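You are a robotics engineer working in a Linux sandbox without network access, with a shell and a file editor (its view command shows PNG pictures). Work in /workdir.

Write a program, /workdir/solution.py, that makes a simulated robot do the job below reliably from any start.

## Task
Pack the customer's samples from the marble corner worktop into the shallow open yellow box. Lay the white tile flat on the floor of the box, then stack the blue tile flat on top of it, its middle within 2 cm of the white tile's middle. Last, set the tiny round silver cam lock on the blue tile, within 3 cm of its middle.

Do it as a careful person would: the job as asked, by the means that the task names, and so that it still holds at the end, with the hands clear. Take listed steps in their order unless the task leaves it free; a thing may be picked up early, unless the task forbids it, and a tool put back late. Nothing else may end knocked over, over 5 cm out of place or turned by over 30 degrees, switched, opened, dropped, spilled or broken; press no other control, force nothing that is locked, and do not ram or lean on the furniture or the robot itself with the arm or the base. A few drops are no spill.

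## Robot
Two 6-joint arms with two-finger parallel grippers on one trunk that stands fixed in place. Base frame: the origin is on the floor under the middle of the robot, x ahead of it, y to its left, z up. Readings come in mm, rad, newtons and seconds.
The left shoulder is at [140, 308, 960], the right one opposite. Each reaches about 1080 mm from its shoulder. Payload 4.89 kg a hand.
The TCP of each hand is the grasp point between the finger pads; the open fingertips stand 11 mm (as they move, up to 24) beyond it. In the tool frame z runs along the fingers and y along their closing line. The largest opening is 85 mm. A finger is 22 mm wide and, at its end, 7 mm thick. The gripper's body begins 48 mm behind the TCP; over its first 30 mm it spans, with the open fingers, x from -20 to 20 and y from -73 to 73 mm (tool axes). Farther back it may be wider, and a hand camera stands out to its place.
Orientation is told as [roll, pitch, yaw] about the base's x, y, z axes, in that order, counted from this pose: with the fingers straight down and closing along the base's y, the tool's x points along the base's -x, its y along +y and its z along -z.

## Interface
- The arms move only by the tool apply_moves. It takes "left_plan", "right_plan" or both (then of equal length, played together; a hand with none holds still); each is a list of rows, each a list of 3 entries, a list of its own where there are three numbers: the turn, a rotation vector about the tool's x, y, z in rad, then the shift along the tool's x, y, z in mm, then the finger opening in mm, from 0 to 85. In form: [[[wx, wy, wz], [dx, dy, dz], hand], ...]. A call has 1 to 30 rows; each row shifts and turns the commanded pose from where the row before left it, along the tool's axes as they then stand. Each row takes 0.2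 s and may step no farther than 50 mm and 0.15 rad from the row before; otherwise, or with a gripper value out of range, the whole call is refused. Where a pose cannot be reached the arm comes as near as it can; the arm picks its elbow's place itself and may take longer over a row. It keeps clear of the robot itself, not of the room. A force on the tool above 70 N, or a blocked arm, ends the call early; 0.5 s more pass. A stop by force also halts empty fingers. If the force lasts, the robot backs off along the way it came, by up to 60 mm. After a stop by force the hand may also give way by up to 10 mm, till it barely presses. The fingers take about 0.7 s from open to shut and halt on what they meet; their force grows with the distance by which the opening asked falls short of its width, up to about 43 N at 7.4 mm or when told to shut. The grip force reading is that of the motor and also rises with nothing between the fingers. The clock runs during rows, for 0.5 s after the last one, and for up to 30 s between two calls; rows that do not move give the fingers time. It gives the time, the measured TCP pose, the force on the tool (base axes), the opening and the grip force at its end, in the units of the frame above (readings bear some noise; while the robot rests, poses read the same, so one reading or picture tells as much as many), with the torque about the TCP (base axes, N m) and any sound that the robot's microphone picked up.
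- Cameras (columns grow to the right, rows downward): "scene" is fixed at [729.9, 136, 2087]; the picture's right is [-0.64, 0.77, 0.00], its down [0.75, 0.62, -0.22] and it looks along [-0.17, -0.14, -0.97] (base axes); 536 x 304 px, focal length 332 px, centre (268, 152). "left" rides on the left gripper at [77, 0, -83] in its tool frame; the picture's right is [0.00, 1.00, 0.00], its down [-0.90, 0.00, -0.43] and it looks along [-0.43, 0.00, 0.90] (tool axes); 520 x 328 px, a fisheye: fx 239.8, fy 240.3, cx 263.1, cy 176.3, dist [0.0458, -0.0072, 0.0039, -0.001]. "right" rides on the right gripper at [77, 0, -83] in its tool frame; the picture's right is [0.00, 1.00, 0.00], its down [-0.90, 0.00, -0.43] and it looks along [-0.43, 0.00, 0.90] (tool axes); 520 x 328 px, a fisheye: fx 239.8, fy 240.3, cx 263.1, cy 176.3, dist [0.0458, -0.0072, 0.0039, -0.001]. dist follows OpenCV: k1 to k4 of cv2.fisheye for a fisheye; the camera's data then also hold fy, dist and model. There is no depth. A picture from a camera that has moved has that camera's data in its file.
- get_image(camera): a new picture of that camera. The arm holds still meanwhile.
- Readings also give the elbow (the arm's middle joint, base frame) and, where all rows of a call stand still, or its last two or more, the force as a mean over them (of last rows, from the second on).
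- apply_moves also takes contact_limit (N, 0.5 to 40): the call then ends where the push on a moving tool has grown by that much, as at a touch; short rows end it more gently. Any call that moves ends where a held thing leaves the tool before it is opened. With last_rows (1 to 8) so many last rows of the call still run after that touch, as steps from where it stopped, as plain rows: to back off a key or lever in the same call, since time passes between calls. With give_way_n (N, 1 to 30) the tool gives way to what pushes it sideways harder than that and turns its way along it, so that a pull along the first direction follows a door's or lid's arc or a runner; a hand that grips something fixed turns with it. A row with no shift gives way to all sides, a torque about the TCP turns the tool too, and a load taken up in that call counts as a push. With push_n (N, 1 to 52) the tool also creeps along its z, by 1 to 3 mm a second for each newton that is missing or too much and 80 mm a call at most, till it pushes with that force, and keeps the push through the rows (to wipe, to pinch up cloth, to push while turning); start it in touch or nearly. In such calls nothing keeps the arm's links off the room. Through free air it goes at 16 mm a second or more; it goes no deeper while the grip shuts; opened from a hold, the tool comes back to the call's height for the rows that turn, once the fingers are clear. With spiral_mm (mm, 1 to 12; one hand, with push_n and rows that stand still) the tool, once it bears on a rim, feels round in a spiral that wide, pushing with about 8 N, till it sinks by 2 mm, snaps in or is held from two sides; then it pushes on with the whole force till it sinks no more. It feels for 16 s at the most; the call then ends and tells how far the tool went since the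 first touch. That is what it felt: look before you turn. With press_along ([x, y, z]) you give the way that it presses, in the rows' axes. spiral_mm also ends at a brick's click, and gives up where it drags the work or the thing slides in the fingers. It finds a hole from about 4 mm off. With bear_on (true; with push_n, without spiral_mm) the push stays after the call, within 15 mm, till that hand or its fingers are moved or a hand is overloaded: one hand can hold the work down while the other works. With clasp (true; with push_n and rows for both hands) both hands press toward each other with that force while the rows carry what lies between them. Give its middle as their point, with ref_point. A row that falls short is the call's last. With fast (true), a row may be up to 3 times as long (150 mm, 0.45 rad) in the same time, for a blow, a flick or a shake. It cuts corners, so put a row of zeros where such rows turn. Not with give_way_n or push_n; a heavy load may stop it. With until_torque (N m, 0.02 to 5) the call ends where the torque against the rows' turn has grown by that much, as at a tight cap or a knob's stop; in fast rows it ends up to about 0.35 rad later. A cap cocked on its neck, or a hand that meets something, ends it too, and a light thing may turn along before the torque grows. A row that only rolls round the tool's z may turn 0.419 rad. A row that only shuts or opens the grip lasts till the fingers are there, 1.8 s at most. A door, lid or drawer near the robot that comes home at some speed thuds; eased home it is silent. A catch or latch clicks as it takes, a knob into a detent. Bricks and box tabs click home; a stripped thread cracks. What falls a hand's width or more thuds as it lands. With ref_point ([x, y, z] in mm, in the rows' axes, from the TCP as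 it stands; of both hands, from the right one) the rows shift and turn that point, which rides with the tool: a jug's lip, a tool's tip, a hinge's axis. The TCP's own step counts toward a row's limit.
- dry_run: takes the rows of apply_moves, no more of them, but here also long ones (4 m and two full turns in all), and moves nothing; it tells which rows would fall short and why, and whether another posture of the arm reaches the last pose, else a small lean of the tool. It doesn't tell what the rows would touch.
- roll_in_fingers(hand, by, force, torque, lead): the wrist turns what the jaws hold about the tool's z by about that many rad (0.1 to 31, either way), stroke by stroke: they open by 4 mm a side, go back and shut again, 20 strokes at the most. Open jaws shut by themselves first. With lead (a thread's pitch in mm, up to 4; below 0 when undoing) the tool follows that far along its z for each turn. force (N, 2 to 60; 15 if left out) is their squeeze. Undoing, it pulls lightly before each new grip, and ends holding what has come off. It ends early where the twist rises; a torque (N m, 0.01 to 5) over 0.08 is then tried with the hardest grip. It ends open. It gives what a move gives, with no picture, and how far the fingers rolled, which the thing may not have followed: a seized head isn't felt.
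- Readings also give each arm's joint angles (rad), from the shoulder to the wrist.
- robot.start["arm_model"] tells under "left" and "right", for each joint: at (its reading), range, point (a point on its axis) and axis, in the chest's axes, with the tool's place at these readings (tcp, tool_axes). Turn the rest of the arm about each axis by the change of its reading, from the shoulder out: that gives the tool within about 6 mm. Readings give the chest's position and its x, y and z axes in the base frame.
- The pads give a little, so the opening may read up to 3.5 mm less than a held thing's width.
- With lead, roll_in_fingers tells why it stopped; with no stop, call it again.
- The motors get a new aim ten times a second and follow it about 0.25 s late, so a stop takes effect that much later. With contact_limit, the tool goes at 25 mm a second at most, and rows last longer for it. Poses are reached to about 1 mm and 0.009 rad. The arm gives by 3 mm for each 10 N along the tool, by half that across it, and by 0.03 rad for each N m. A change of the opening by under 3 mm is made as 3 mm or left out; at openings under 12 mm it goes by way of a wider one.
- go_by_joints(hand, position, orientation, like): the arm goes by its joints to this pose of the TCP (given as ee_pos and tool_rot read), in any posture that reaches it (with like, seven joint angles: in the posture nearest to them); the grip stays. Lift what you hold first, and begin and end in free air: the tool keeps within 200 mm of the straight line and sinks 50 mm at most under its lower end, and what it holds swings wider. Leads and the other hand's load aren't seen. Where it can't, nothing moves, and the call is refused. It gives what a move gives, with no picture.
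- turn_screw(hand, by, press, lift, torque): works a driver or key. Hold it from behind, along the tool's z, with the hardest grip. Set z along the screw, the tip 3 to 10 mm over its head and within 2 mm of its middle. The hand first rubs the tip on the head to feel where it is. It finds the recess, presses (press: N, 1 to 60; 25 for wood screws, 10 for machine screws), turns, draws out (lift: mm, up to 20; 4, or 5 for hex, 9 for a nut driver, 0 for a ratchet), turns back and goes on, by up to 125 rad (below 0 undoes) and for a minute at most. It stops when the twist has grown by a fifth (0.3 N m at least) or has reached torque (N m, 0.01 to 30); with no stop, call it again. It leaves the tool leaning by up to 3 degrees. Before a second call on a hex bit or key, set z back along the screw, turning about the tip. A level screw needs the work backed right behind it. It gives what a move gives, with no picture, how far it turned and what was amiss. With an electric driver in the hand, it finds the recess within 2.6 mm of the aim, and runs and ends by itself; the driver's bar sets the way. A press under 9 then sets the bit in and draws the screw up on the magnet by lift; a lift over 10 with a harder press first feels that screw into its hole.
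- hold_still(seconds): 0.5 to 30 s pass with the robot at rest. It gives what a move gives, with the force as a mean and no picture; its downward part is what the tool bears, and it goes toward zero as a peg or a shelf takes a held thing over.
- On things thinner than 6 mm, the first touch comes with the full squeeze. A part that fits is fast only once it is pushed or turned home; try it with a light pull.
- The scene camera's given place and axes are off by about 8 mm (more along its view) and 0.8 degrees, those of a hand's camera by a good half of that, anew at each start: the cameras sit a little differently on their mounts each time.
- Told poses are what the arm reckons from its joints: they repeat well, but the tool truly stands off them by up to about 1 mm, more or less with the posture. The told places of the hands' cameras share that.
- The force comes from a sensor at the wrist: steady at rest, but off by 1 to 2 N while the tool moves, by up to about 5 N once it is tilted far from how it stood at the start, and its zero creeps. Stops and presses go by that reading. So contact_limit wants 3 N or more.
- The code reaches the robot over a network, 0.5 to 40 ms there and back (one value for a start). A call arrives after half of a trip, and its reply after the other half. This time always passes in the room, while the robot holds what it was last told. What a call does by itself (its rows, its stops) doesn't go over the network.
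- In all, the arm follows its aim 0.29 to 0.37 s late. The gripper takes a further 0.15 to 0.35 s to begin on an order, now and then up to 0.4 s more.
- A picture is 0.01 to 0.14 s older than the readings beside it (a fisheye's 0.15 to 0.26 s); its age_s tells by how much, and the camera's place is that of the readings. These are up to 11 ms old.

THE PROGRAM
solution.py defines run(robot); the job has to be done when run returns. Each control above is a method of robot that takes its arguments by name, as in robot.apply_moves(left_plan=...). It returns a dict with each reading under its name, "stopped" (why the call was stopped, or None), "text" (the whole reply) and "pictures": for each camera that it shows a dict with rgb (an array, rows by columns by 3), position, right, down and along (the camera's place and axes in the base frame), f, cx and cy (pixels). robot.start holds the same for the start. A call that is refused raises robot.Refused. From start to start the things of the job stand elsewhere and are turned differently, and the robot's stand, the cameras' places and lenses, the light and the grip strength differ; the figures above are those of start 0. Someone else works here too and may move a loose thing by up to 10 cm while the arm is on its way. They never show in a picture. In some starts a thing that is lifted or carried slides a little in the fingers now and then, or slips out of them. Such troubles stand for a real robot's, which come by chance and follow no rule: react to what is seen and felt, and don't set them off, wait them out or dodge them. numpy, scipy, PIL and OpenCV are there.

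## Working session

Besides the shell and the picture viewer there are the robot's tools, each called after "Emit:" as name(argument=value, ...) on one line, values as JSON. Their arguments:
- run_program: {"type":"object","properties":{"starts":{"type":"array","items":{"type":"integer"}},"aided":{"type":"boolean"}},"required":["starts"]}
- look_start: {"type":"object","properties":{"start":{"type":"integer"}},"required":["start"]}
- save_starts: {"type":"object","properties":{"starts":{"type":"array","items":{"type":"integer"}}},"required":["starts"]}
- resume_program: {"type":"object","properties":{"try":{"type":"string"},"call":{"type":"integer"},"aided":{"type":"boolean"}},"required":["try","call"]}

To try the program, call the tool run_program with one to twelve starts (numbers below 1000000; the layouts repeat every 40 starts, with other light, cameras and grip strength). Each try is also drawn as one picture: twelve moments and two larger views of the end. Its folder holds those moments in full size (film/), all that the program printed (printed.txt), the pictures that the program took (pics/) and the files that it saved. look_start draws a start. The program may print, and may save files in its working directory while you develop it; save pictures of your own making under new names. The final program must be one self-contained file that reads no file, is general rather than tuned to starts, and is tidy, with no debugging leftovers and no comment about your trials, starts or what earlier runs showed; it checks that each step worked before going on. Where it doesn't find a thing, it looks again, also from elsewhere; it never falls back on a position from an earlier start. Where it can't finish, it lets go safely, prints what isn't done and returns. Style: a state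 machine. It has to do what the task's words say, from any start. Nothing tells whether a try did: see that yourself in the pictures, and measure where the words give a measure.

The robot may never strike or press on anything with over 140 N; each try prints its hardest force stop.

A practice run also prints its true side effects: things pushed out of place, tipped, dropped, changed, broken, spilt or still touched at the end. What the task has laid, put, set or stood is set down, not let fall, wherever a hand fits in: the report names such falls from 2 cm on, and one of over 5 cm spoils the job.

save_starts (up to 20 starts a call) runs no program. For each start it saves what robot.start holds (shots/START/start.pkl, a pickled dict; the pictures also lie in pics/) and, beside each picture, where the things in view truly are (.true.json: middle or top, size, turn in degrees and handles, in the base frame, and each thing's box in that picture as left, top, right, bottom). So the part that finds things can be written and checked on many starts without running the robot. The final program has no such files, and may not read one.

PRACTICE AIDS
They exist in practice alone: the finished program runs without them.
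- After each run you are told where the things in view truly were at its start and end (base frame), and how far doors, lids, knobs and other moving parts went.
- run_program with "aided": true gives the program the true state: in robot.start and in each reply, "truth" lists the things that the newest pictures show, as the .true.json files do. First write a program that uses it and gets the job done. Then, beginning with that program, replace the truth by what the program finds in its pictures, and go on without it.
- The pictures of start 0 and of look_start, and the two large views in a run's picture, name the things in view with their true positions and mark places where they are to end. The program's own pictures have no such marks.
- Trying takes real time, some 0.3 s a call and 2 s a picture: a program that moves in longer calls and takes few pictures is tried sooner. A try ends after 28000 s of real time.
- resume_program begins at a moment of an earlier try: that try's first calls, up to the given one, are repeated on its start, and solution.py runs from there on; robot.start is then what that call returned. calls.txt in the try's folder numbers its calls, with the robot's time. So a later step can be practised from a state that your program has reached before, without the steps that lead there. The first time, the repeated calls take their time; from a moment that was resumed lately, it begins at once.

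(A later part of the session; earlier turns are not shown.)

```bash
cd /workdir; cat src/2_vision.py
```

```text
# ---------------------------------------------------------------- pictures

Shot = namedtuple("Shot", "picture tcp axes opening")


def camera_frame(picture, mount):
    """The camera's place and axes, corrected for how it sits on its mount."""
    told = np.array([picture["right"], picture["down"], picture["along"]]).T
    return picture["position"] + told @ mount[:3], told @ Rotation.from_rotvec(mount[3:6]).as_matrix()


class View:
    """A picture of the hand's fisheye camera, in which points of the room can be looked up."""

    def __init__(self, shot, mount, hidden=()):
        self.shot = shot
        self.hidden = hand_parts(shot.opening) + list(hidden)
        self.eye, self.frame = (part.astype(np.float32) for part in camera_frame(shot.picture, mount))
        self.focal = np.float32([shot.picture["f"], shot.picture["fy"]])
        self.centre = np.float32([shot.picture["cx"], shot.picture["cy"]])
        self.dist = np.float32([*shot.picture["dist"][::-1], 1])

    def project(self, points):
        ray = (points.astype(np.float32) - self.eye) @ self.frame
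        aside = np.hypot(ray[..., 0], ray[..., 1]) + 1e-6
        angle = np.arctan2(aside, ray[..., 2])
        return self.centre + self.focal * ray[..., :2] * (angle * np.polyval(self.dist, angle ** 2) / aside)[..., None]

    def sample(self, image, points):
        return cv2.remap(image, self.project(points), None, cv2.INTER_LINEAR)

    def trust(self, points):
        """Near points that are seen from above count the most."""
        ray = self.eye - points
        distance = length(ray)
        return np.minimum((220 / distance) ** 2, 1.5) * ramp(ray[..., 2] / distance, 0.35, 0.6)

    @cached_property
    def clear(self):
        """1 where the picture shows the room, 0 on the hand, on its load and at the lens's rim."""
        row, column = np.indices(self.shot.picture["rgb"].shape[:2])
        hand = np.zeros(row.shape, np.uint8)
        for part in self.hidden:
            points = (part[:, None] + part[None]).reshape(-1, 3) / 2
            pixels = self.project(self.shot.tcp + points @ self.shot.axes.T).round().astype(np.int32)
            cv2.fillConvexPoly(hand, cv2.convexHull(pixels), 1)
        in_lens = length((np.dstack([column, row]) - self.centre) / self.focal) < 1.1
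        return (in_lens & (cv2.dilate(hand, disc(3)) == 0)).astype(np.float32)

    @cached_property
    def tones(self):
        """Log red, green and blue, counted from the colour of the marble."""
        tones = np.log(blur(self.shot.picture["rgb"].astype(np.float32), 0.7) + 8)
        pale = (np.ptp(tones, axis=2) < 0.38) & (tones[..., 1] > np.log(80)) & (self.clear > 0)
        return tones - np.median(tones[pale] if pale.any() else tones[self.clear > 0], axis=0)

    @cached_property
    def classes(self):
        red, green, blue = cv2.split(self.tones)
        warm, hue = ramp(red - blue, 0.18, 0.36), ramp((green - blue) / np.maximum(red - blue, 0.1), 0.53, 0.61)
        found = {"blue": ramp(blue - red, 0.12, 0.34), "yellow": warm * hue, "brown": warm * (1 - hue),
                 "dark": ramp(-green, 0.6, 0.9) * (1 - warm * hue)}
        return {**found, "pale": 1 - np.max(list(found.values()), axis=0)}

    @cached_property
    def evidence(self):
        """For each thing three layers: one that is higher on it than around it, one that marks what
        can't be part of it, and where the picture is clear."""
        red, green, blue = cv2.split(self.tones)
        classes = self.classes
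        veins = ramp(np.abs(blur(green, 1.0) - blur(green, 2.5)), 0.002, 0.015)
        # The lock is a dark spot on the marble and a colourless one on the blue tile or in the box.
        colour = np.abs(red - blue)
        amid_colour = cv2.morphologyEx((colour > 0.25).astype(np.uint8), cv2.MORPH_CLOSE, disc(20))
        between = cv2.morphologyEx(amid_colour, cv2.MORPH_GRADIENT, disc(2))
        layers = {"white tile": (blue / 0.1, 2 * np.maximum(veins, 1 - classes["pale"]), self.clear),
                  "blue tile": (1.3 * classes["blue"] - 0.7 * classes["yellow"], 0.5 * (1 - classes["blue"]), self.clear),
                  "box": (1.5 * classes["yellow"], 0.5 * (1 - classes["yellow"]), self.clear),
                  "cam lock": (np.where(amid_colour, -colour / 0.25, -green / 0.35), ramp(colour, 0.3, 0.5),
                               self.clear * (1 - between))}
        return {name: cv2.merge(three) for name, three in layers.items()}


def match_veins(views, top, reach):
    """Spots of the marble that two views share, as (first view, second view, ray in each)."""
    step, half = 1.5, 14
    grid = plane_grid((350, -680), (1150, 250), step, top)
    plans = []
    for view in views:
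        green = view.sample(cv2.split(view.tones)[1], grid)
        usable = view.sample(view.classes["pale"] * view.clear, grid) > 0.9
        usable &= length(grid[..., :2] - view.eye[:2]) < 1.25 * (view.eye[2] - top)
        usable = cv2.erode(usable.astype(np.uint8), np.ones((2 * half + 1,) * 2, np.uint8))
        plans.append((blur(green, 0.8) - blur(green, 4), usable))

    def window(image, row, column, size):
        return image[row - size:row + size + 1, column - size:column + size + 1]

    def summit(three):
        return 0.5 * (three[0] - three[2]) / (three[0] - 2 * three[1] + three[2] - 1e-9)

    border = half + reach
    for i, j in itertools.combinations(range(len(views)), 2):
        shared = np.pad((plans[i][1] & plans[j][1])[border:-border, border:-border], border)
        spots = cv2.goodFeaturesToTrack(plans[i][0], 50, 0.05, 12, mask=shared, blockSize=9)
        for column, row in [] if spots is None else spots[:, 0].astype(int):
            likeness = cv2.matchTemplate(window(plans[j][0], row, column, border),
                                         window(plans[i][0], row, column, half), cv2.TM_CCOEFF_NORMED)
            r, c = np.unravel_index(likeness.argmax(), likeness.shape)
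            if likeness[r, c] > 0.7 and 0 < min(r, c) and max(r, c) < 2 * reach:
                shift = [r + summit(likeness[r - 1:r + 2, c]) - reach, c + summit(likeness[r, c - 1:c + 2]) - reach, 0]
                spot = grid[row, column]
                yield (i, j, (spot - views[i].eye) @ views[i].frame,
                       (spot + step * np.array(shift) - views[j].eye) @ views[j].frame)


def calibrate(shots, mount, top):
    """The camera's mount and the worktop's height with which the marble lines up in all shots."""
    for reach in (14, 4):
        matches = list(match_veins([View(shot, mount) for shot in shots], top, reach))
        if len(matches) < 30:
            break
        first, second, first_rays, second_rays = map(np.array, zip(*matches))

        def misfit(guess):
            eyes, frames = map(np.array, zip(*[camera_frame(shot.picture, guess) for shot in shots]))

            def landing(index, rays):
                rays = np.einsum("nij,nj->ni", frames[index], rays)
                return eyes[index, :2] + rays[:, :2] * ((guess[6] - eyes[index, 2]) / rays[:, 2])[:, None]

            apart = landing(first, first_rays) - landing(second, second_rays)
            return np.r_[apart.ravel(), guess[:3] / 5, guess[3:6] / 0.01]

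        best = least_squares(misfit, np.r_[mount, top], loss="cauchy", x_scale=[1, 1, 1, 0.005, 0.005, 0.005, 1]).x
        mount, top = best[:6], best[6]
    return mount, top


# ---------------------------------------------------------------- things

Sighting = namedtuple("Sighting", "pose score")


class Thing:
    """A thing of known size that is found by laying its outline over the pictures."""

    def __init__(self, name, size, sure):
        self.name, self.size, self.sure = name, np.array(size, float), sure
        self.pose = None
        self.not_at = []
        self.small = size[0] < 30
        half = self.size[:2] / 2
        if self.small:
            normals = heading(np.arange(16) * np.pi / 8)
            outline, face = normals * half, normals[::4] * 2
        else:
            sides = [((t * (half[0] - 4), side * half[1]), (0, side)) for side in (-1, 1) for t in np.linspace(-1, 1, 14)]
            ends = [((end * half[0], t * (half[1] - 4)), (end, 0)) for end in (-1, 1) for t in np.linspace(-1, 1, 7)]
            outline, normals = map(np.array, zip(*sides + ends))
            face = np.array(list(itertools.product(np.linspace(-1, 1, 9), np.linspace(-1, 1, 5)))) * (half - 7)
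            if name == "box":
                face = (outline - 3 * normals)[::3]
        sole = np.array(list(itertools.product(np.linspace(-1, 1, 7), np.linspace(-1, 1, 4)))) * half
        self.outline, self.normals, self.face, self.sole = (np.pad(part, ((0, 0), (0, 1))).astype(np.float32)
                                                            for part in (outline, normals, face, sole))

    @property
    def flat(self):
        return length(self.pose[4:]) < rad(2.5)

    def score(self, poses, views, gap=2.0, unseen=0.0):
        """How well each pose agrees with the views: 1 for an outline that shows all round, 0 for none.
        A stretch of outline that is out of sight counts as unseen."""
        poses = poses.astype(np.float32)
        axes = np.swapaxes(thing_axes(poses), 1, 2).astype(np.float32)
        foot, normals = poses[:, None, :3] + self.outline @ axes, self.normals @ axes
        height = axes[:, None, 2] * np.float32(self.size[2])
        face = poses[:, None, :3] + self.face @ axes + height
        edge = edge_weight = foreign = face_weight = 0
        for view in views:
            trust = view.trust(poses[:, None, :3])
            if not trust.any():
                continue
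            layers = view.evidence[self.name]
            # A white tile's side lies in shade, so its edge shows at the top all round.
            at_top = (((view.eye - foot) * normals).sum(-1, keepdims=True) < 0) | (self.name == "white tile")
            rim = foot + height * at_top
            inner, outer, on_face = (view.sample(layers, p) for p in (rim - gap * normals, rim + gap * normals, face))
            weight = trust * inner[..., 2] * outer[..., 2]
            edge, edge_weight = edge + weight * np.clip(inner[..., 0] - outer[..., 0], -0.3, 1), edge_weight + weight
            weight = trust * on_face[..., 2]
            foreign, face_weight = foreign + weight * on_face[..., 1], face_weight + weight
        if np.isscalar(edge):
            return np.full(len(poses), -1.0)
        edge = (edge + 0.15 * unseen) / (edge_weight + 0.15)
        if self.small:
            edge = np.hstack([edge, np.sort(edge, axis=1)[:, :5].repeat(2, axis=1)])
        return edge.mean(1) - ((foreign + 0.05 * (0.5 - unseen)) / (face_weight + 0.05)).mean(1)

    def refine(self, pose, views, spread, unseen=0.0, ground=None, **sampling):
        """The best sighting near this pose that doesn't sink into the ground."""
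        def cost(poses, progress):
            gap = max(0.6 * spread[0], 2.0) ** (1 - progress) * 1.5 ** progress
            sunk = 0 if ground is None else np.maximum(-1.5 - ground.gap(thing_points(poses, self.sole)), 0)
            return 0.05 * sunk - self.score(poses, views, gap, unseen)

        pose = anneal(cost, pose, spread, **sampling).mean(0)
        return Sighting(pose, self.score(pose[None], views, unseen=unseen)[0])

    def seeds(self, views, grid, step):
        """The grid points that look the most like this thing's inside."""
        total = weight = 0
        for view in views:
            own, foreign, clear = cv2.split(view.sample(view.evidence[self.name], grid))
            if self.small:
                foreign = blur(own * clear, 4) / (blur(clear, 4) + 1e-3) - own
            trust = clear * view.trust(grid)
            total, weight = total + trust * foreign, weight + trust
        if self.small:
            return grid[blur(total / (weight + 0.2), 1.2) < -0.08]
        total, weight = (ndimage.uniform_filter(part, int(0.7 * self.size[1] / step) | 1) for part in (total, weight))
        unlike = (total + 0.015) / (weight + 0.015)
        return grid[unlike < 0.55][np.argsort(unlike[unlike < 0.55])[:600]]

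    def search(self, views, centre, reach, level, unseen=0.0):
        """The best sightings of the thing lying flat at this level around the centre, best first."""
        step = 2.5 if self.small else 6 if self.size[2] < 20 else 10
        grid = plane_grid(np.subtract(centre[:2], reach), np.add(centre[:2], reach), step, level + self.size[2] / 2)
        yaws = [0] if self.small else np.arange(0, np.pi, rad(6))
        poses = np.array([(x, y, level, yaw, 0, 0) for x, y, _ in self.seeds(views, grid, step) for yaw in yaws])
        if not len(poses):
            return []
        scores = np.concatenate([self.score(batch, views, max(0.7 * step, 2), unseen)
                                 for batch in np.array_split(poses, len(poses) // 4000 + 1)])
        spread = (0.6 * step, 0.6 * step, 0, 0 if self.small else 0.05, 0, 0)
        found = []
        while len(found) < 4 and np.isfinite(scores.max()):
            pose = poses[scores.argmax()]
            found.append(self.refine(pose, views, spread, unseen))
            near = length(poses[:, :2] - pose[:2]) < (20 if self.small else 0.4 * self.size[1])
            scores[near & (np.abs(wrap(poses[:, 3] - pose[3], np.pi)) < 0.35)] = -np.inf
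        return sorted(found, key=lambda sighting: -sighting.score)
```

```bash
cd /workdir; cat src/3_room.py
```

```text
# ---------------------------------------------------------------- the worktop

class Room:
    """A chart of the worktop: how high it is, where it ends and what tall things stand on it."""

    LOW, HIGH, CELL = (200, -760), (1300, 400), 2.0

    def __init__(self, top):
        self.top, self.end_x = top, WORKTOP_END_X
        self.grid = plane_grid(self.LOW, self.HIGH, self.CELL, top)
        self.seen = np.zeros(self.grid.shape[:2] + (4,), bool)
        self.bare = np.zeros(self.grid.shape[:2], bool)
        self.clutter = np.zeros(self.grid.shape[:2], np.float32)
        self.inset = np.zeros(self.grid.shape[:2], np.float32)

    def chart(self, *views):
        """Takes in more views. What is brown or dark is floor if it lies before a broad stretch of
        marble; behind one, dark is the sink and brown is something tall."""
        def broad(mask, kernel):
            return cv2.morphologyEx(mask.astype(np.uint8), cv2.MORPH_OPEN, kernel) > 0

        def distance_to(mask):
            return self.CELL * np.minimum(cv2.distanceTransform((~mask).astype(np.uint8), cv2.DIST_L2, 5), 500)

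        def hulls(mask):
            filled = np.zeros(mask.shape, np.uint8)
            for contour in cv2.findContours(mask.astype(np.uint8), cv2.RETR_EXTERNAL, cv2.CHAIN_APPROX_SIMPLE)[0]:
                if cv2.contourArea(contour) * self.CELL ** 2 > 2500:
                    cv2.fillConvexPoly(filled, cv2.convexHull(contour), 1)
            return filled > 0

        sights = []
        for view in views:
            layers = cv2.merge([view.clear] + [view.classes[name] for name in ("pale", "brown", "dark")])
            found = view.sample(layers, self.grid) > 0.8
            sights.append(found & (found[..., 0] & (view.trust(self.grid) > 0.05))[..., None])
            self.seen |= sights[-1]
        seen, pale, brown, dark = np.moveaxis(self.seen, -1, 0)
        off = broad(brown | dark | ~seen, disc(6))
        stretches = ndimage.label(broad(~off, np.ones((60, 25), np.uint8)))[0]
        marble = stretches == 1 + np.bincount(stretches.ravel(), minlength=2)[1:].argmax()
        behind_edge = np.maximum.accumulate(marble, axis=0)
        for found in sights:
            # Pale patches that are narrow or framed in brown are labels, not marble.
            self.bare |= broad(found[..., 1] & ~hulls(found[..., 2] & behind_edge), disc(9))
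        tall = hulls(broad(brown & ~self.bare & behind_edge, disc(3)))
        self.clutter = CLUTTER_HEIGHT * (1 - ramp(distance_to(tall), 10, 25))
        self.inset = distance_to(~behind_edge | tall | broad(off & ~pale, disc(14)))

    def measure_end(self):
        """Finds where the worktop, and with it the row of wall cabinets, ends in front of the right arm."""
        edge = self.grid[(self.inset > 0).argmax(0), np.arange(self.grid.shape[1])]
        self.end_x = float(np.median(edge[np.abs(edge[:, 1] + 300) < 130, 0]))

    def at(self, layer, points):
        row, column = (np.clip(((points[..., axis] - self.LOW[axis]) / self.CELL + 0.5).astype(int), 0,
                               layer.shape[axis] - 1) for axis in (0, 1))
        return layer[row, column]

    def heights(self, things, margin, open_box=True):
        """The height of whatever is on top at each place, with the things grown by the margin."""
        ground = self.top + self.clutter
        for thing in things:
            depth = (thing.size[:2] / 2 - np.abs(seen_from(thing.pose, self.grid[..., :2]))).min(-1)
            normal = thing_axes(thing.pose)[:, 2]
            z = thing.pose[2] + thing.size[2] - (self.grid[..., :2] - thing.pose[:2]) @ normal[:2] / normal[2]
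            if thing.name == "box" and open_box:
                z = np.where(depth > BOX_WALL + margin, thing.pose[2] + BOX_FLOOR, z)
            ground = np.where(depth > -margin, np.maximum(ground, z), ground)
        return Ground(self, ground)


class Ground(namedtuple("Ground", "room layer")):
    def under(self, points):
        return self.room.at(self.layer, points)

    def gap(self, points):
        """How far the nearest of each set of points stands above the ground."""
        return (points[..., 2] - self.under(points)).min(-1)


# ---------------------------------------------------------------- the arms

class Slipped(Exception):
    """The held thing has left the fingers."""


class Blocked(Exception):
    """A move met something that wasn't expected, or no clear way was found for it."""


Links = namedtuple("Links", "azimuth spare_reach roll elbow forearm_end wrist")


def effort(steps):
    """A measure in mm for steps between tool poses."""
    return np.hypot(length(steps[..., :3]), 120 * length(steps[..., 3:]))


def resample(path, step, turn):
    """Poses along a path, evenly spaced and no farther apart than step and turn."""
    path = np.asarray(path)
    steps = np.diff(path, axis=0)
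    marks = np.r_[0, np.cumsum(np.maximum(length(steps[:, :3]) / step, length(steps[:, 3:]) / turn) + 1e-9)]
    stops = np.linspace(0, marks[-1], int(np.ceil(marks[-1])) + 1)
    return np.stack([np.interp(stops, marks, part) for part in path.T], axis=-1)


class Arm:
    def __init__(self, robot, side):
        self.robot, self.side, self.reading = robot, side, robot.start
        self.opening = WIDE_OPEN
        self.load_width = None
        model = robot.start["arm_model"][side]
        joints = np.array(model["point"]) + robot.start["chest position"]
        aside, wrist_axis = np.array(model["axis"][1]), np.array(model["axis"][5])
        self.base = joints[0]
        self.upper_arm, self.forearm = length(np.cross([joints[3] - joints[1], joints[4] - joints[3]], aside))
        self.offset = (joints[5] - joints[0]) @ aside
        self.link = abs((joints[6] - joints[5]) @ wrist_axis)
        self.hand = np.subtract(model["tcp"], model["point"][5]) @ model["tool_axes"][2]

    def read(self, name):
        return np.array(self.reading[f"{self.side}_{name}"], float)

    @property
    def axes(self):
        return Rotation.from_euler("xyz", self.read("tool_rot")).as_matrix() @ np.diag([-1.0, 1.0, -1.0])

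    @property
    def pose(self):
        _, tilt, yaw = self.read("tool_rot")
        return self.unwound(np.r_[self.read("ee_pos"), yaw, tilt])

    def links(self, poses):
        """Where the arm stands for these tool poses."""
        axes = tool_axes(poses)
        wrist = poses[..., :3] - self.hand * axes[..., 2]
        out = wrist - self.base
        azimuth = np.arctan2(out[..., 1], out[..., 0]) - np.arcsin(np.clip(self.offset / length(out[..., :2]), -1, 1))
        ahead = np.stack([np.cos(azimuth), np.sin(azimuth), 0 * azimuth], axis=-1)
        aside = np.cross(UP[:3], ahead)
        link = np.cross(axes[..., 2], aside)
        link /= length(link)[..., None]
        end = wrist - self.link * link - self.offset * aside
        span = length(end - self.base)
        bend = (self.upper_arm ** 2 + span ** 2 - self.forearm ** 2) / (2 * self.upper_arm * span)
        slope = (np.arcsin((end[..., 2] - self.base[2]) / span) + np.arccos(np.clip(bend, -1, 1)))[..., None]
        elbow = self.base + self.upper_arm * (np.cos(slope) * ahead + np.sin(slope) * UP[:3])
        turned = poses[..., 3] - azimuth
        roll = turned + wrap(-np.arctan2((link * axes[..., 1]).sum(-1), -(link * axes[..., 0]).sum(-1)) - turned)
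        return Links(azimuth, self.upper_arm + self.forearm - span, roll, elbow, end, wrist)

    def unwound(self, poses):
        """The same poses, with the yaw that the last joint can turn to."""
        poses = np.array(poses, float)
        roll = self.links(poses).roll
        poses[..., 3] += wrap(roll) - roll
        return poses

    def strain(self, poses, ground):
        """By how many mm the poses overstep the arm's reach or bring its links too near the room."""
        links = self.links(poses)
        shares = np.array([0, 0.14, 0.26, 0.42, 0.6, 0.8, 1])[:, None]
        balls = links.elbow[..., None, :] * (1 - shares) + links.forearm_end[..., None, :] * shares
        balls = np.concatenate([balls, links.wrist[..., None, :]], axis=-2)
        radii = np.array([64, 66, 63, 42, 42, 45, 66, 66])
        to_cabinets = length(np.maximum([ground.room.end_x - CABINETS_OVERHANG, CABINETS_Z] - balls[..., ::2], 0))
        free = np.minimum(np.minimum(to_cabinets, balls[..., 1] - WALL_Y), balls[..., 2] - ground.under(balls)) - radii
        overstep = [8 - links.spare_reach, 200 * (np.abs(links.roll) - 2.98), -free.min(-1),
                    200 * (poses[..., 4] - rad(66)), 200 * (rad(-30) - poses[..., 4])]
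        return np.maximum(overstep, 0).sum(0)

    def trouble(self, poses, ground, opening, room=0.0):
        """The strain, plus the mm that the hand lacks to stand this far clear of the ground."""
        gap = ground.gap(tool_points(poses, hand_points(opening)))
        return self.strain(poses, ground) + np.maximum(room - gap, 0)

    def send(self, rows, **guard):
        """Plays the rows; tells whether they ended at a touch that was asked for."""
        self.reading = self.robot.apply_moves(**{f"{self.side}_plan": rows}, **guard)
        stopped = self.reading["stopped"] or ""
        self.check_load("left the tool" in stopped)
        if stopped and "as was asked" not in stopped:
            raise Blocked(stopped)
        return bool(stopped)

    def check_load(self, reported=False):
        if self.load_width and (reported or self.read("width") < self.load_width - 5):
            self.load_width = None
            raise Slipped

    def follow(self, path, step=40.0, turn=0.12, **guard):
        """Goes through these poses from where the tool stands; tells whether it stopped at a touch."""
        position, axes, rows = self.read("ee_pos"), self.axes, []
        for pose in resample([self.pose, *path], step, turn)[1:]:
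            share = 0
            while share < 1:
                spin = Rotation.from_matrix(axes.T @ tool_axes(pose)).as_rotvec()
                shift = axes.T @ (pose[:3] - position)
                share = min(1, 0.145 / (length(spin) + 1e-9), 48 / (length(shift) + 1e-9))
                rows.append([(share * spin).tolist(), (share * shift).tolist(), self.opening])
                position, axes = position + share * axes @ shift, axes @ Rotation.from_rotvec(share * spin).as_matrix()
        return any(self.send(rows[first:first + 30], **guard) for first in range(0, len(rows), 30))

    def feel_down(self, pose):
        return self.follow([pose], step=4, contact_limit=4)

    def grip(self, opening):
        self.opening = float(opening)
        self.send([[[0, 0, 0], [0, 0, 0], self.opening]])
        return float(self.read("width"))

    def shoot(self):
        self.reading = self.robot.hold_still(seconds=0.5)
        self.check_load()
        picture = self.robot.get_image(camera=self.side)["pictures"][self.side]
        return Shot(picture, self.read("ee_pos"), self.axes, float(self.read("width")))


def find_way(start, goal, price, spread):
    """The cheapest path from start to goal over three free corners. price(poses) gives what each pose
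    costs beside the way itself: (what must not be, what had better not be)."""
    shares = np.linspace(0, 1, 12, endpoint=False)[:, None]

    def paths(corners):
        ends = np.ones((len(corners), 1, 1))
        knots = np.concatenate([ends * start, corners, ends * goal], axis=1)
        legs = knots[:, :-1, None] * (1 - shares) + knots[:, 1:, None] * shares
        return np.concatenate([legs.reshape(len(corners), -1, 5), knots[:, -1:]], axis=1)

    def cost(corners, _=None):
        path = paths(corners)
        faults, risks = price(path)
        steps = effort(np.diff(path, axis=1))
        return (steps * (1 + risks[:, 1:] + faults[:, 1:])).sum(1) + 60 * faults.max(1)

    corners = np.linspace(start, goal, 5)[None, 1:-1]
    if cost(corners)[0] > effort(goal - start) + 10:
        corners = anneal(cost, corners[0], spread, rounds=9, size=100)[:1]
    return paths(corners)[0], cost(corners)[0]
```

```bash
cd /workdir; sed -n 1,420p src/4_job.py
```

```text
# ---------------------------------------------------------------- the job

class Hold(namedtuple("Hold", "x z tilt")):
    """How a thing sits in the fingers: its underside's middle in the tool frame, and the tool's
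    tilt at which it is level."""

    @classmethod
    def between(cls, tool, thing):
        x, _, z = (thing[:3] - tool[:3]) @ tool_axes(tool)
        return cls(x, z, tool[4] - thing[4] * np.cos(tool[3] - thing[3]))

    def thing_pose(self, tool):
        return np.r_[tool[:3] + tool_axes(tool) @ [self.x, 0, self.z], tool[3], tool[4] - self.tilt, 0]

    def tool_poses(self, things):
        tools = np.concatenate([things[..., :4], np.full_like(things[..., :1], self.tilt)], axis=-1)
        tools[..., :3] -= tool_axes(tools) @ [self.x, 0, self.z]
        return tools

    def in_tool_frame(self, points):
        return [self.x, 0, self.z] + points @ tool_axes(np.array([0, 0, 0, 0, self.tilt]))


class Stroke(namedtuple("Stroke", "spot angle distance on_top")):
    """A way to slide a tile with shut fingertips: against a spot of its edge, or pressed on its top."""

    def result(self, pose):
        middle, yaw, steps = pose[:2].copy(), pose[3], 6
        step = heading(pose[3] + self.angle) * self.distance / steps
        for _ in range(steps):
            lever = self.spot[0] * heading(yaw + np.pi / 2) - self.spot[1] * heading(yaw)
            turn = lever @ step / ((115 if self.on_top else 75) ** 2 + lever @ lever)
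            middle, yaw = middle + step - turn * lever, yaw + turn
        return np.r_[middle, pose[2], yaw, 0, 0]


class State(Enum):
    PREPARE = auto()
    SURVEY = auto()
    CHOOSE = auto()
    LOCATE = auto()
    PUSH = auto()
    GRASP = auto()
    CARRY = auto()
    AIM = auto()
    SET_DOWN = auto()
    CHECK = auto()
    RECOVER = auto()
    FINISH = auto()


class Job:
    # Places on the worktop that the survey looks at: x, y, and the tool's yaw and tilt in degrees.
    SURVEY = [(540, -300, -20, 10), (800, -170, -45, 0), (780, -10, 0, 0), (620, -380, 50, 10), (600, -320, 110, 15),
              (560, -420, 155, 25), (760, -430, 155, 25), (820, -200, 165, 30), (850, 40, 170, 25), (1010, 10, 175, 40)]
    PARKED = {"left": (430, 510, 1035, 0, 0), "right": (410, -420, 1045, 0, 0)}
    POSSIBLE_GRASP = 12.0

    def __init__(self, robot):
        self.left, self.right = Arm(robot, "left"), Arm(robot, "right")
        self.box = Thing("box", (200, 140, 35), sure=0.4)
        self.white = Thing("white tile", (150, 75, 8), sure=0.27)
        self.blue = Thing("blue tile", (150, 75, 8), sure=0.4)
        self.lock = Thing("cam lock", (14, 14, 12), sure=0.4)
        self.items = [self.white, self.blue, self.lock]
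        self.room, self.mount = Room(WORKTOP_Z), np.zeros(6)
        self.views = []
        self.surveys = self.pushes = self.picks = self.aims = 0
        self.item = self.hold = self.target = None
        self.into_box = True
        self.felt = None

    def run(self):
        state = State.PREPARE
        for _ in range(300):
            if state is State.FINISH:
                break
            try:
                state = getattr(self, state.name.lower())()
            except Slipped:
                print(f"The {self.item.name} slipped out of the fingers.")
                state = State.RECOVER
            except (Blocked, self.right.robot.Refused) as reason:
                print(f"A move in {state.name} failed: {reason}")
                state = State.RECOVER
        self.finish()

    # ------------------------------------------------------------ what is where

    def ground(self, margin, without=None, open_box=True):
        things = [thing for thing in (self.box, *self.items) if thing is not without and thing.pose is not None]
        return self.room.heights(things, margin, open_box)

    def in_box(self, item):
        if item.pose is None or self.box.pose is None:
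            return False
        return bool((np.abs(seen_from(self.box.pose, item.pose[:2])) < self.box.size[:2] / 2).all())

    def support(self, item):
        return (self.box, *self.items)[self.items.index(item)]

    def level_in_box(self, item):
        return self.room.top + BOX_FLOOR + sum(below.size[2] for below in self.items[:self.items.index(item)])

    def in_place(self, item):
        if not self.in_box(item) or not item.flat or abs(item.pose[2] - self.level_in_box(item)) > 3:
            return False
        if item is self.white:
            corners = seen_from(self.box.pose, thing_points(item.pose, item.sole)[:, :2])
            return bool((np.abs(corners) < self.box.size[:2] / 2 + 2).all())
        support = self.support(item)
        return self.in_place(support) and length(item.pose[:2] - support.pose[:2]) < (24 if item.small else 15)

    def move_box(self, pose):
        """Takes a new pose for the box; what lies in it goes along."""
        turn = 0 if self.box.pose is None else wrap(pose[3] - self.box.pose[3], np.pi)
        for item in filter(self.in_box, self.items):
            along, across = seen_from(self.box.pose, item.pose[:2])
            yaw = self.box.pose[3] + turn
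            item.pose[:2] = pose[:2] + along * heading(yaw) + across * heading(yaw + np.pi / 2)
            item.pose[3] += turn
        self.box.pose = pose

    def find(self, thing, views, centre, reach):
        """The likeliest sighting of the thing near the centre, at rest on what lies under it."""
        top = self.room.top
        if thing is self.box:
            return next(iter(thing.search(views, centre, reach, top)), Sighting(None, -1))
        under = [other for other in self.items[:self.items.index(thing)] if other.pose is not None]
        beneath = self.room.heights(under + [self.box] * (self.box.pose is not None), 0)
        found = []
        for level in {top, top if thing.pose is None else float(beneath.under(thing.pose))}:
            for pose, score in thing.search(views, centre, reach, level):
                rest = float(np.median(beneath.under(thing_points(pose, thing.sole))))
                if abs(rest - level) > 1:
                    pose[2] = rest
                    pose, score = thing.refine(pose, views, (5, 5, 0, 0.02 * (not thing.small), 0, 0))
                found.append(Sighting(pose, score))

        def merit(sighting):
            place = sighting.pose[:2]
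            expected = thing.pose is not None and length(place - thing.pose[:2]) < 10
            tried = sum(length(place - empty) < 8 for empty in thing.not_at)
            return sighting.score + 0.06 * expected - 0.2 * tried - 0.3 * (self.room.at(self.room.inset, place) == 0)

        best = max(found, key=merit, default=Sighting(None, -1))
        return best if thing.small or best.pose is None else self.allow_lean(thing, views, best)

    def allow_lean(self, tile, views, flat):
        """Lets a tile's sighting lean or lie higher, if it overlaps something that could bear it."""
        riders = list(filter(self.in_place, self.items[self.items.index(tile):]))
        others = [thing for thing in (self.box, *self.items) if thing.pose is not None and thing not in (tile, *riders)]
        if flat.score > 0.65 or np.ptp(self.room.heights(others, 10).under(thing_points(flat.pose, tile.sole))) < 3:
            return flat
        ground = self.room.heights(others, -3)
        seeds = [(6, 0, 0), (18, 0.3, 0), (18, -0.3, 0), (20, 0, 0.6), (20, 0, -0.6)]
        leaning = [tile.refine(np.r_[flat.pose[:2], self.room.top + lift, flat.pose[3], pitch, roll], views,
                               (10, 10, 8, 0.08, 0.1, 0.18), ground=ground, rounds=10, size=200)
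                   for lift, pitch, roll in seeds]
        best = max(leaning, key=lambda sighting: sighting.score)
        apart = length(best.pose[4:]) > rad(3) or best.pose[2] > flat.pose[2] + 5
        return best if apart and best.score > flat.score + 0.08 else flat

    # ------------------------------------------------------------ looking

    def travel(self, arm, goal):
        """Takes the empty hand to a pose, round whatever is in the way."""
        ground = self.ground(10, open_box=False)
        headroom = 45 if any(thing.pose is None for thing in (self.box, *self.items)) else 8

        def price(poses):
            faults = arm.trouble(poses, ground, arm.opening, headroom)
            return faults, 0 * faults

        start, goal = arm.pose, arm.unwound(goal)
        drawn_in = np.r_[self.PARKED[arm.side][:3], (start[3] + goal[3]) / 2, 0]
        for stops in ((start, goal), (start, drawn_in, goal)):
            path = np.vstack([find_way(*leg, price, (70, 70, 20, 0.4, 0.2))[0] for leg in zip(stops, stops[1:])])
            faults, _ = price(path)
            if faults.max() < max(faults[0], faults[-1]) + 4:
                return arm.follow(path)
        raise Blocked("there is no clear way")

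    def get_clear(self, arm):
        """Moves the hand straight up or down to the nearest height at which the arm is clear of everything."""
        shifts = np.arange(-20.0, 62, 2)
        poses = arm.pose + shifts[:, None] * UP
        trouble = arm.trouble(poses, self.ground(10, open_box=False), arm.opening, 12)
        arm.follow([poses[(trouble + 0.1 * np.abs(shifts)).argmin()]], step=15)

    def look_at(self, spot, distance, yaw, tilt):
        """Points the hand at the spot, as nearly in the asked way as it can, and takes a picture."""
        arm = self.right
        tilts = np.r_[tilt, rad([0, 15, 25, 35, 45])]
        options = np.array(list(itertools.product((1, 0.85, 0.7), rad([0, 25, -25, 50, -50, 90, -90, 135, -135, 180]),
                                                  tilts, (0, 40, 80, 140))))
        scale, turn, tilts, short = options.T
        toward_base = (arm.base[:2] - spot[:2]) / length(arm.base[:2] - spot[:2])
        poses = np.column_stack([spot[:2] + short[:, None] * toward_base, np.full(len(options), spot[2]), yaw + turn, tilts])
        poses[:, :3] -= (distance * scale)[:, None] * tool_axes(poses)[..., 2]
        poses = arm.unwound(poses)
        cost = 20 * arm.trouble(poses, self.ground(10, open_box=False), WIDE_OPEN, 10)
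        cost += 30 * np.abs(turn) + 60 * np.abs(tilts - tilt) + 80 * (1 - scale) + 0.7 * short
        arm.opening = WIDE_OPEN
        self.travel(arm, poses[cost.argmin()])
        self.views.append(View(arm.shoot(), self.mount))
        self.room.chart(self.views[-1])
        return self.views[-1]

    def look_closely(self, thing, aside):
        """Looks at a loose item the way it is to be grasped, and at the box and its load from above."""
        if thing is self.box or self.in_place(thing):
            yaw = self.right.pose[3]
            yaw += wrap(self.box.pose[3] + np.pi / 2 - yaw, np.pi)
            return self.look_at(thing.pose[:3], 125, yaw + aside, rad(20))
        pose, _ = self.best_grasp(thing)
        return self.look_at(thing.pose[:3], 95, pose[3] + aside, rad(20) if aside else pose[4])

    def pin_down(self, thing, views=()):
        """Looks at the thing, from more than one side if need be, until it shows where it was thought to be."""
        views, aside = list(views), 0
        for attempt in range(5):
            if attempt or not views:
                views = views[-1:] + [self.look_closely(thing, aside)]
            pose, score = self.find(thing, views, thing.pose, 130)
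            aside = rad(70) * (-1) ** attempt
            if score < 0.5 * thing.sure:
                continue
            moved = length(pose[:2] - thing.pose[:2]) > 15
            if thing is self.box:
                self.move_box(pose)
            thing.pose = pose
            if moved:
                aside = 0
            elif score > thing.sure and (thing.flat or len(views) > 1):
                return True
        return False

    # ------------------------------------------------------------ planning

    def grasps(self, item, poses):
        """The ways to grasp the item at each of these poses: the tool's poses, and what each costs."""
        flips = np.arange(12) * np.pi / 6 if item.small else (0, np.pi)
        offsets = (0, 3, -3, 6, -6) if item.small else (0, 15, -15, 30, -30, 45, -45)
        flip, tilt, offset = np.array(list(itertools.product(flips, rad([0, 10, -10, 20, -20, -25, 25, 30, 35]), offsets))).T
        width = item.size[1]
        x, y, z, yaw, pitch, roll = poses.T[..., None]
        yaw, pitch = yaw + flip, pitch * np.cos(flip)
        along = offset * np.cos(pitch) + finger_tip(width) * np.sin(tilt)
        z = z - offset * np.sin(pitch) - np.abs(roll) * width / 2 + 0.7 + tip_depth(width, tilt)
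        tools = np.stack([x + along * np.cos(yaw), y + along * np.sin(yaw), z, yaw, tilt + 0 * z], axis=-1)
        tools = self.right.unwound(tools)
        points = tool_points(tools, np.vstack([hand_parts(width)[:2], hand_parts(self.opening_for(item))[:2]]).reshape(-1, 3))
        points = np.concatenate([points, tool_points(tools, hand_points(self.opening_for(item)))], axis=-2)
        tight, roomy = self.ground(1.5, without=item), self.ground(8, without=item)
        shallow = np.maximum(0.5 - tight.gap(points), 0)
        tools[..., 2] += np.minimum(shallow, 3)
        cost = np.abs(tilt - pitch) / rad(10) + np.abs(offset) / offsets[1] + 0.2 * np.abs(self.right.links(tools).roll)
        cost += 1.5 * (roomy.gap(points) < -1) + 0.5 * np.minimum(shallow, 3) + 15 * (shallow > 3) + 15 * (np.abs(roll) > 0.25)
        strain = self.right.strain(tools + 18 * UP, tight)
        over_box = np.stack(np.broadcast_arrays(*self.box.pose[:2], self.box.pose[2] + 45 + tip_depth(width, tilt),
                                                self.box.pose[3] + np.array(flips)[:, None], tilt), axis=-1)
        cost += np.minimum(self.right.strain(self.right.unwound(over_box), tight).min(0), 4)
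        return tools, cost + 15 * (strain > 0) + 0.1 * strain

    def best_grasp(self, item):
        tools, costs = self.grasps(item, item.pose[None])
        return tools[0, costs.argmin()], costs.min()

    @staticmethod
    def opening_for(item):
        return min(item.size[1] + 22, WIDE_OPEN)

    def load_points(self):
        return np.vstack([self.hold.in_tool_frame(self.item.sole), hand_points(self.item.size[1])])

    def places_in_box(self):
        """Poses for the held item on its support, and what each costs."""
        item, box, support = self.item, self.box, self.support(self.item)
        to_middle = box.pose[:2] - support.pose[:2]
        shares = np.array([0, 4, 8]) / max(length(to_middle), 8)
        turns = np.arange(12) * np.pi / 6 if item.small else (0, np.pi)
        yaws = [yaw + turn for yaw in {box.pose[3], support.pose[3]} for turn in turns]
        places = np.array([(*support.pose[:2] + share * to_middle, self.level_in_box(item), yaw, 0, 0)
                           for share in shares for yaw in yaws])
        return places, 3 * length(places[:, :2] - support.pose[:2])

    def free_places(self):
        """Poses for the held item on the bare worktop, within easy reach, and what each costs."""
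        spots = plane_grid((400, -560), (900, 100), 20, self.room.top).reshape(-1, 3)
        spots = spots[(self.room.at(self.room.inset, spots) > 70) & (length(spots[:, :2] - self.right.base[:2]) < 800)]
        places = np.array([(*spot, yaw, 0, 0) for spot in spots for yaw in np.arange(12) * np.pi / 6])
        soles = thing_points(places, self.item.sole)
        crowded = sum(self.ground(margin, without=self.item).gap(soles) < -1 for margin in (10, 30, 60, 100))
        return places, 150.0 * crowded

    def choose_target(self):
        """Picks where the held item goes; returns how much would be in the way there."""
        arm = self.right
        places, costs = self.places_in_box() if self.into_box else self.free_places()
        tools = arm.unwound(self.hold.tool_poses(places))
        ground = self.ground(1, without=self.item)
        sunk = np.maximum(-ground.gap(tool_points(tools, hand_points(self.opening_for(self.item)))) - 8, 0)
        faults = sunk + arm.strain(tools + 30 * UP, ground)
        best = (costs + 100 * faults + 0.5 * effort(tools - arm.pose)).argmin()
        self.target = places[best]
        return faults[best]

    def carry_path(self):
        """A way for the held item to above its target. It keeps low and over the worktop, so that a
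        slip does no harm, and enters the box over a wall that leaves room to take the item up again."""
        arm, room, points = self.right, self.room, self.load_points()
        ground = self.ground(15, without=self.item, open_box=False)
        ground = Ground(room, np.maximum(ground.layer, room.top + 6))

        def lifted(poses):
            return poses + UP * (8 - ground.gap(tool_points(poses, points)))[..., None]

        def price(poses):
            poses = lifted(poses)
            middles = tool_points(poses, np.array([[self.hold.x, 0, self.hold.z]]))[..., 0, :]
            height = middles[..., 2] - room.top
            faults = arm.strain(poses, ground) + np.maximum(height - 46, 0)
            risks = ramp(height, 14.5, 16) + 2 * ramp(height, 22, 43) + 25 * ramp(-room.at(room.inset, middles), -60, -10)
            return faults, risks

        start, goal = arm.pose, arm.unwound(self.hold.tool_poses(self.target))
        entries = [(goal, 0)]
        if self.into_box and not self.in_box(self.item):
            axis = int(self.item.small)
            shift = heading(self.box.pose[3] + axis * np.pi / 2) * ((self.box.size[axis] + self.item.size[0]) / 2 + 20)
            entries = [(goal, 700)] + [(goal + np.r_[side * shift, 0, 0, 0], 0) for side in (1, -1)]
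        ways = []
        for entry, surcharge in entries:
            path, cost = find_way(start, entry, price, (70, 70, 0, 0.4, 0))
            last = np.linspace(entry, goal, 20)
            faults, risks = price(last)
            ways.append((cost + surcharge + effort(goal - entry) * (1 + risks + faults).mean() + 60 * faults.max(),
                         np.vstack([path, last])))
        path = lifted(resample(min(ways, key=lambda way: way[0])[1], 5, 0.05))
        if price(path)[0].max() > 40:
            raise Blocked("there is no clear way for the load")
        marks = np.r_[0, np.cumsum(effort(np.diff(path * (1 - UP), axis=0)))]
        path[:, 2] = (path[:, 2] - 0.7 * np.abs(marks[:, None] - marks)).max(1)
        return path

    def helpful_strokes(self, tile):
        """Strokes after which the tile is easier to grasp, the best first."""
        distances = (15, 30, 55, 85)
        strokes = [Stroke(spot, np.arctan2(-normal[1], -normal[0]) + slant, distance, False)
                   for spot, normal in zip(tile.outline[::2], tile.normals[::2])
                   for slant in (0, 0.35, -0.35) for distance in distances]
        if tile.flat:
            spots = [(0, 0), (45, 15), (45, -15), (-45, 15), (-45, -15)]
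            strokes += [Stroke(np.r_[spot, tile.size[2]], angle, distance, True)
                        for spot in spots for angle in np.arange(16) * np.pi / 8 for distance in distances]
        results = np.array([stroke.result(tile.pose) for stroke in strokes])
        ground = self.ground(4, without=tile)
        under, halfway = (ground.under(thing_points(poses, tile.sole)) for poses in (results, (results + tile.pose) / 2))
        results[:, 2] = under.min(1)

        def overlap(heights):
            return 4 * (np.ptp(heights, axis=-1) > 3) + 2 * np.minimum(heights - heights.min(-1)[..., None], 40).mean(-1)

        now = overlap(ground.under(thing_points(tile.pose, tile.sole)))
        costs = self.grasps(tile, results)[1].min(1) + overlap(under) + np.maximum(overlap(halfway) - now, 0)
        costs += 30 * ramp(-self.room.at(self.room.inset, results), -50, -25)
        costs += [0.01 * stroke.distance + stroke.on_top for stroke in strokes]
        helpful = costs < self.best_grasp(tile)[1] + now
        return [strokes[index] for index in np.argsort(costs) if helpful[index]]

    def plan_stroke(self, tile):
        """The best stroke that an arm can make: the stroke, the arm, and its first and last pose."""
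        others, all_things = self.ground(3, without=tile), self.ground(3)
        hand = hand_points(0)
        for stroke in self.helpful_strokes(tile)[:200]:
            spot = thing_points(tile.pose, stroke.spot[None])[0]
            way = np.linspace(*((0, stroke.distance) if stroke.on_top else (-22, stroke.distance - 9)), 12)
            tips = spot[:2] + way[:, None] * heading(tile.pose[3] + stroke.angle)
            for tilt, arm, side in itertools.product(rad([0, 20, 35, 50, 60]), (self.right, self.left), (1, -1)):
                yaw = np.arctan2(*(spot[:2] - arm.base[:2])[::-1]) + side * rad(155)
                places = tips + heading(yaw) * (finger_tip(0) * np.sin(tilt) - 11 * np.cos(tilt) * (tilt > 0))
                poses = arm.unwound([(*place, spot[2] + 2 + tip_depth(0, tilt), yaw, tilt) for place in places])
                if arm.strain(np.vstack([poses, poses + 15 * UP]), others).any():
                    continue
                lack = max(1.5 - others.gap(tool_points(poses, hand)).min(), 0)
                poses[:, 2] += lack
                if lack < 3 and all_things.gap(tool_points(poses[0], hand)) > 1:
                    return stroke, arm, poses[0], poses[-1]
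        return None

    # ------------------------------------------------------------ the states

    def prepare(self):
        """Brings both hands down below the wall cabinets, and the left one out of the way."""
        for arm in (self.left, self.right):
            arm.follow([np.r_[arm.pose[:2], self.PARKED[arm.side][2], 0, 0]])
        self.travel(self.left, self.PARKED["left"])
        return State.SURVEY

    def survey(self):
        """Looks over the whole worktop, each time from other places, and finds what isn't packed yet."""
        if self.surveys == 4:
            return State.FINISH
        shift = 45 * heading(2.1 * self.surveys) * (self.surveys > 0)
        self.surveys += 1
        wanted = [self.box] + [item for item in self.items if not self.in_place(item)]
        for thing in wanted[1:]:
            thing.pose = None
        shots = [self.look_at(np.r_[(x, y) + shift, self.room.top], 125, rad(yaw), rad(tilt)).shot
                 for x, y, yaw, tilt in self.SURVEY]
        self.mount, top = calibrate(shots, self.mount, self.room.top)
        views = [View(shot, self.mount) for shot in shots]
        self.room = Room(top)
        self.room.chart(*views)
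        self.room.measure_end()
        for thing in wanted:
            pose, score = self.find(thing, views, (740, -220), 440)
            if score < 0.3 * thing.sure:
```

```bash
cd /workdir; sed -n '421,$p' src/4_job.py
```

```text
                print(f"The {thing.name} wasn't found.")
                return State.SURVEY
            if thing is self.box:
                self.move_box(pose)
            thing.pose = pose
        return State.CHECK if any(map(self.in_box, self.items)) else State.CHOOSE

    def choose(self):
        """Picks the next item in order; a later one that lies in the box too early comes out first."""
        pending = [item for item in self.items if not self.in_place(item)]
        if not pending:
            return State.FINISH
        early = [item for item in pending[1:] if self.in_box(item)]
        self.item, self.into_box = (early[-1], False) if early else (pending[0], True)
        packed = [item for item in self.items if item not in pending]
        if self.item.small and self.in_box(self.item) and self.best_grasp(self.item)[1] > self.POSSIBLE_GRASP:
            self.item, self.into_box = (early[:-1] or packed or [self.item])[-1], False
        return State.LOCATE

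    def locate(self):
        item = self.item
        was_in_box = self.in_box(item)
        if not self.pin_down(item):
            item.not_at.append(item.pose[:2])
            item.pose = None
            return State.SURVEY
        if self.in_box(item) != was_in_box:
            return State.CHOOSE
        may_push = not item.small and self.pushes < 15
        return State.PUSH if may_push and self.best_grasp(item)[1] > self.POSSIBLE_GRASP else State.GRASP

    def push(self):
        """Slides a tile that is out of reach, hemmed in or propped up to where it can be grasped."""
        self.pushes += 1
        plan = self.plan_stroke(self.item)
        if plan is None:
            return State.GRASP
        stroke, arm, first, last = plan
        if arm is self.left:
            self.travel(self.right, self.PARKED["right"])
        arm.grip(0)
        self.travel(arm, self.above(first, 0))
        touched = arm.feel_down(first - 6 * UP)
        floor = arm.pose[2] - first[2] + 2 if touched else -2
        if stroke.on_top and touched and floor < 5:
            arm.follow([last + (floor - 2) * UP], step=8, push_n=10, press_along=(-arm.axes[2]).tolist())
        elif not stroke.on_top and floor < 3.5:
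            arm.follow([first + floor * UP])
            arm.follow([last + floor * UP], step=5, contact_limit=15)
        self.get_clear(arm)
        if arm is self.left:
            self.travel(arm, self.PARKED["left"])
        return State.CHECK if self.in_box(self.item) else State.LOCATE

    def above(self, pose, opening):
        gap = self.ground(10, open_box=False).gap(tool_points(pose, hand_points(opening)))
        return pose + UP * np.clip(9 - gap, 17, 60)

    def grasp(self):
        """Feels down beside the item, shuts the fingers and checks by their width that they hold it."""
        arm, item = self.right, self.item
        width, opening = item.size[1], self.opening_for(item)
        if self.felt is not None and length(item.pose[:2] - self.felt[0]) < 5:
            item.pose[:2] += self.felt[1]
        pose, cost = self.best_grasp(item)
        self.picks += 1
        if cost > self.POSSIBLE_GRASP + 15 or self.picks > 24:
            return State.FINISH
        arm.opening = opening
        self.travel(arm, self.above(pose, opening))
        arm.grip(opening)
        torque = arm.read("ft_torque")
        lengthen = tip_depth(width, pose[4]) - tip_depth(opening, pose[4])
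        touched = arm.feel_down(pose - (lengthen + 4) * UP)
        floor = arm.pose[2] - pose[2] + lengthen + 0.7 if touched else 0
        if floor > 4.5:
            across = heading(pose[3] + np.pi / 2)
            side = np.sign((arm.read("ft_torque") - torque)[:2] @ [across[1], -across[0]])
            self.felt = (item.pose[:2].copy(), 4 * side * across)
            print(f"A finger came down on the {item.name} or on something beside it.")
            self.get_clear(arm)
            return State.LOCATE
        self.felt = None
        arm.follow([pose + floor * UP])
        held = arm.grip(max(width - 15, 0))
        if not width - 4 < held < width + 3:
            print(f"The fingers didn't get hold of the {item.name}.")
            item.not_at += [item.pose[:2].copy()] * item.small
            arm.grip(opening)
            self.get_clear(arm)
            return State.LOCATE
        arm.load_width, self.aims = held, 0
        self.hold = Hold.between(arm.pose, item.pose + [0, 0, floor, 0, 0, 0])
        return State.CARRY

    def carry(self):
        if self.choose_target() > 3 and self.into_box and not self.in_box(self.item):
            self.into_box = False
            self.choose_target()
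        path = self.carry_path()
        self.right.follow(path[:1], step=12)
        self.right.follow(path, step=20, turn=0.1)
        self.item.pose = self.hold.thing_pose(self.right.pose)
        return State.AIM if self.into_box else State.SET_DOWN

    def aim(self):
        """Looks whether the box still stands under the held item."""
        arm, item, box = self.right, self.item, self.box
        body = np.vstack([item.sole, item.sole + [0, 0, item.size[2]]])
        views = [View(arm.shoot(), self.mount, hidden=[self.hold.in_tool_frame(body[::3])])]
        in_place = box.score(box.pose[None], views, gap=3, unseen=0.5)[0]
        sightings = box.search(views, box.pose, 130, self.room.top, unseen=0.5)
        self.aims += 1
        if sightings and sightings[0].score > max(in_place + 0.12, 0.55) and self.aims < 4:
            self.move_box(sightings[0].pose)
            return State.CARRY
        self.into_box = in_place > 0.35
        return State.SET_DOWN if self.into_box else State.CARRY

    def set_down(self):
        """Lowers the item until it bears; in the box it lets go only at the height it should be."""
        arm, item = self.right, self.item
        above, pose = arm.pose, arm.unwound(self.hold.tool_poses(self.target))
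        touched = arm.feel_down(pose - 7 * UP)
        if self.into_box and not (touched and -5 < arm.pose[2] - pose[2] < 12):
            print(f"The {item.name} didn't come to rest where it should.")
            arm.follow([above], step=15)
            self.into_box = False
            return State.CARRY
        self.let_go()
        self.get_clear(arm)
        return State.CHECK

    def check(self):
        """Looks at the box and at all that shows in it, and at the item that was last handled."""
        if not self.pin_down(self.box):
            return State.SURVEY
        for item in self.items:
            inside = self.in_box(item)
            if item is self.white and inside and self.in_box(self.blue) or not (inside or item is self.item):
                continue
            if not self.pin_down(item, self.views[-1:] if inside else []):
                item.pose = None
                return State.SURVEY
        return State.CHOOSE

    def recover(self):
        """After a slip or a failed move: puts down what is still held and looks how things stand."""
        self.put_down()
        for arm in (self.left, self.right):
            self.get_clear(arm)
        if effort(self.left.pose - self.PARKED["left"]) > 30:
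            self.travel(self.left, self.PARKED["left"])
        return State.SURVEY if any(thing.pose is None for thing in (self.box, *self.items)) else State.CHECK

    def put_down(self):
        """Empties the hand where it is, without letting anything fall."""
        arm = self.right
        if arm.load_width:
            arm.feel_down(arm.pose - UP * (self.hold.thing_pose(arm.pose)[2] - self.room.top + 5))
        if self.hold is not None:
            self.let_go()

    def let_go(self):
        """Opens the fingers if they still hold the item, and notes where it should lie now."""
        arm, item = self.right, self.item
        item.pose = self.hold.thing_pose(arm.pose) * [1, 1, 1, 1, 0, 0]
        item.pose[2] = self.ground(0, without=item).under(item.pose)
        holding, arm.load_width, self.hold = arm.load_width, None, None
        if holding:
            arm.grip(self.opening_for(item))

    def finish(self):
        """Leaves with empty hands, clear of the work, and says what is undone."""
        try:
            self.put_down()
            self.get_clear(self.right)
            self.travel(self.right, self.PARKED["right"])
        except (Slipped, Blocked, self.right.robot.Refused) as reason:
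            print(f"The hand couldn't draw back all the way: {reason}")
        undone = [item.name for item in self.items if not self.in_place(item)]
        print(f"Not packed as asked: {', '.join(undone)}." if undone else "Both tiles and the cam lock are packed.")


def run(robot):
    Job(robot).run()
```

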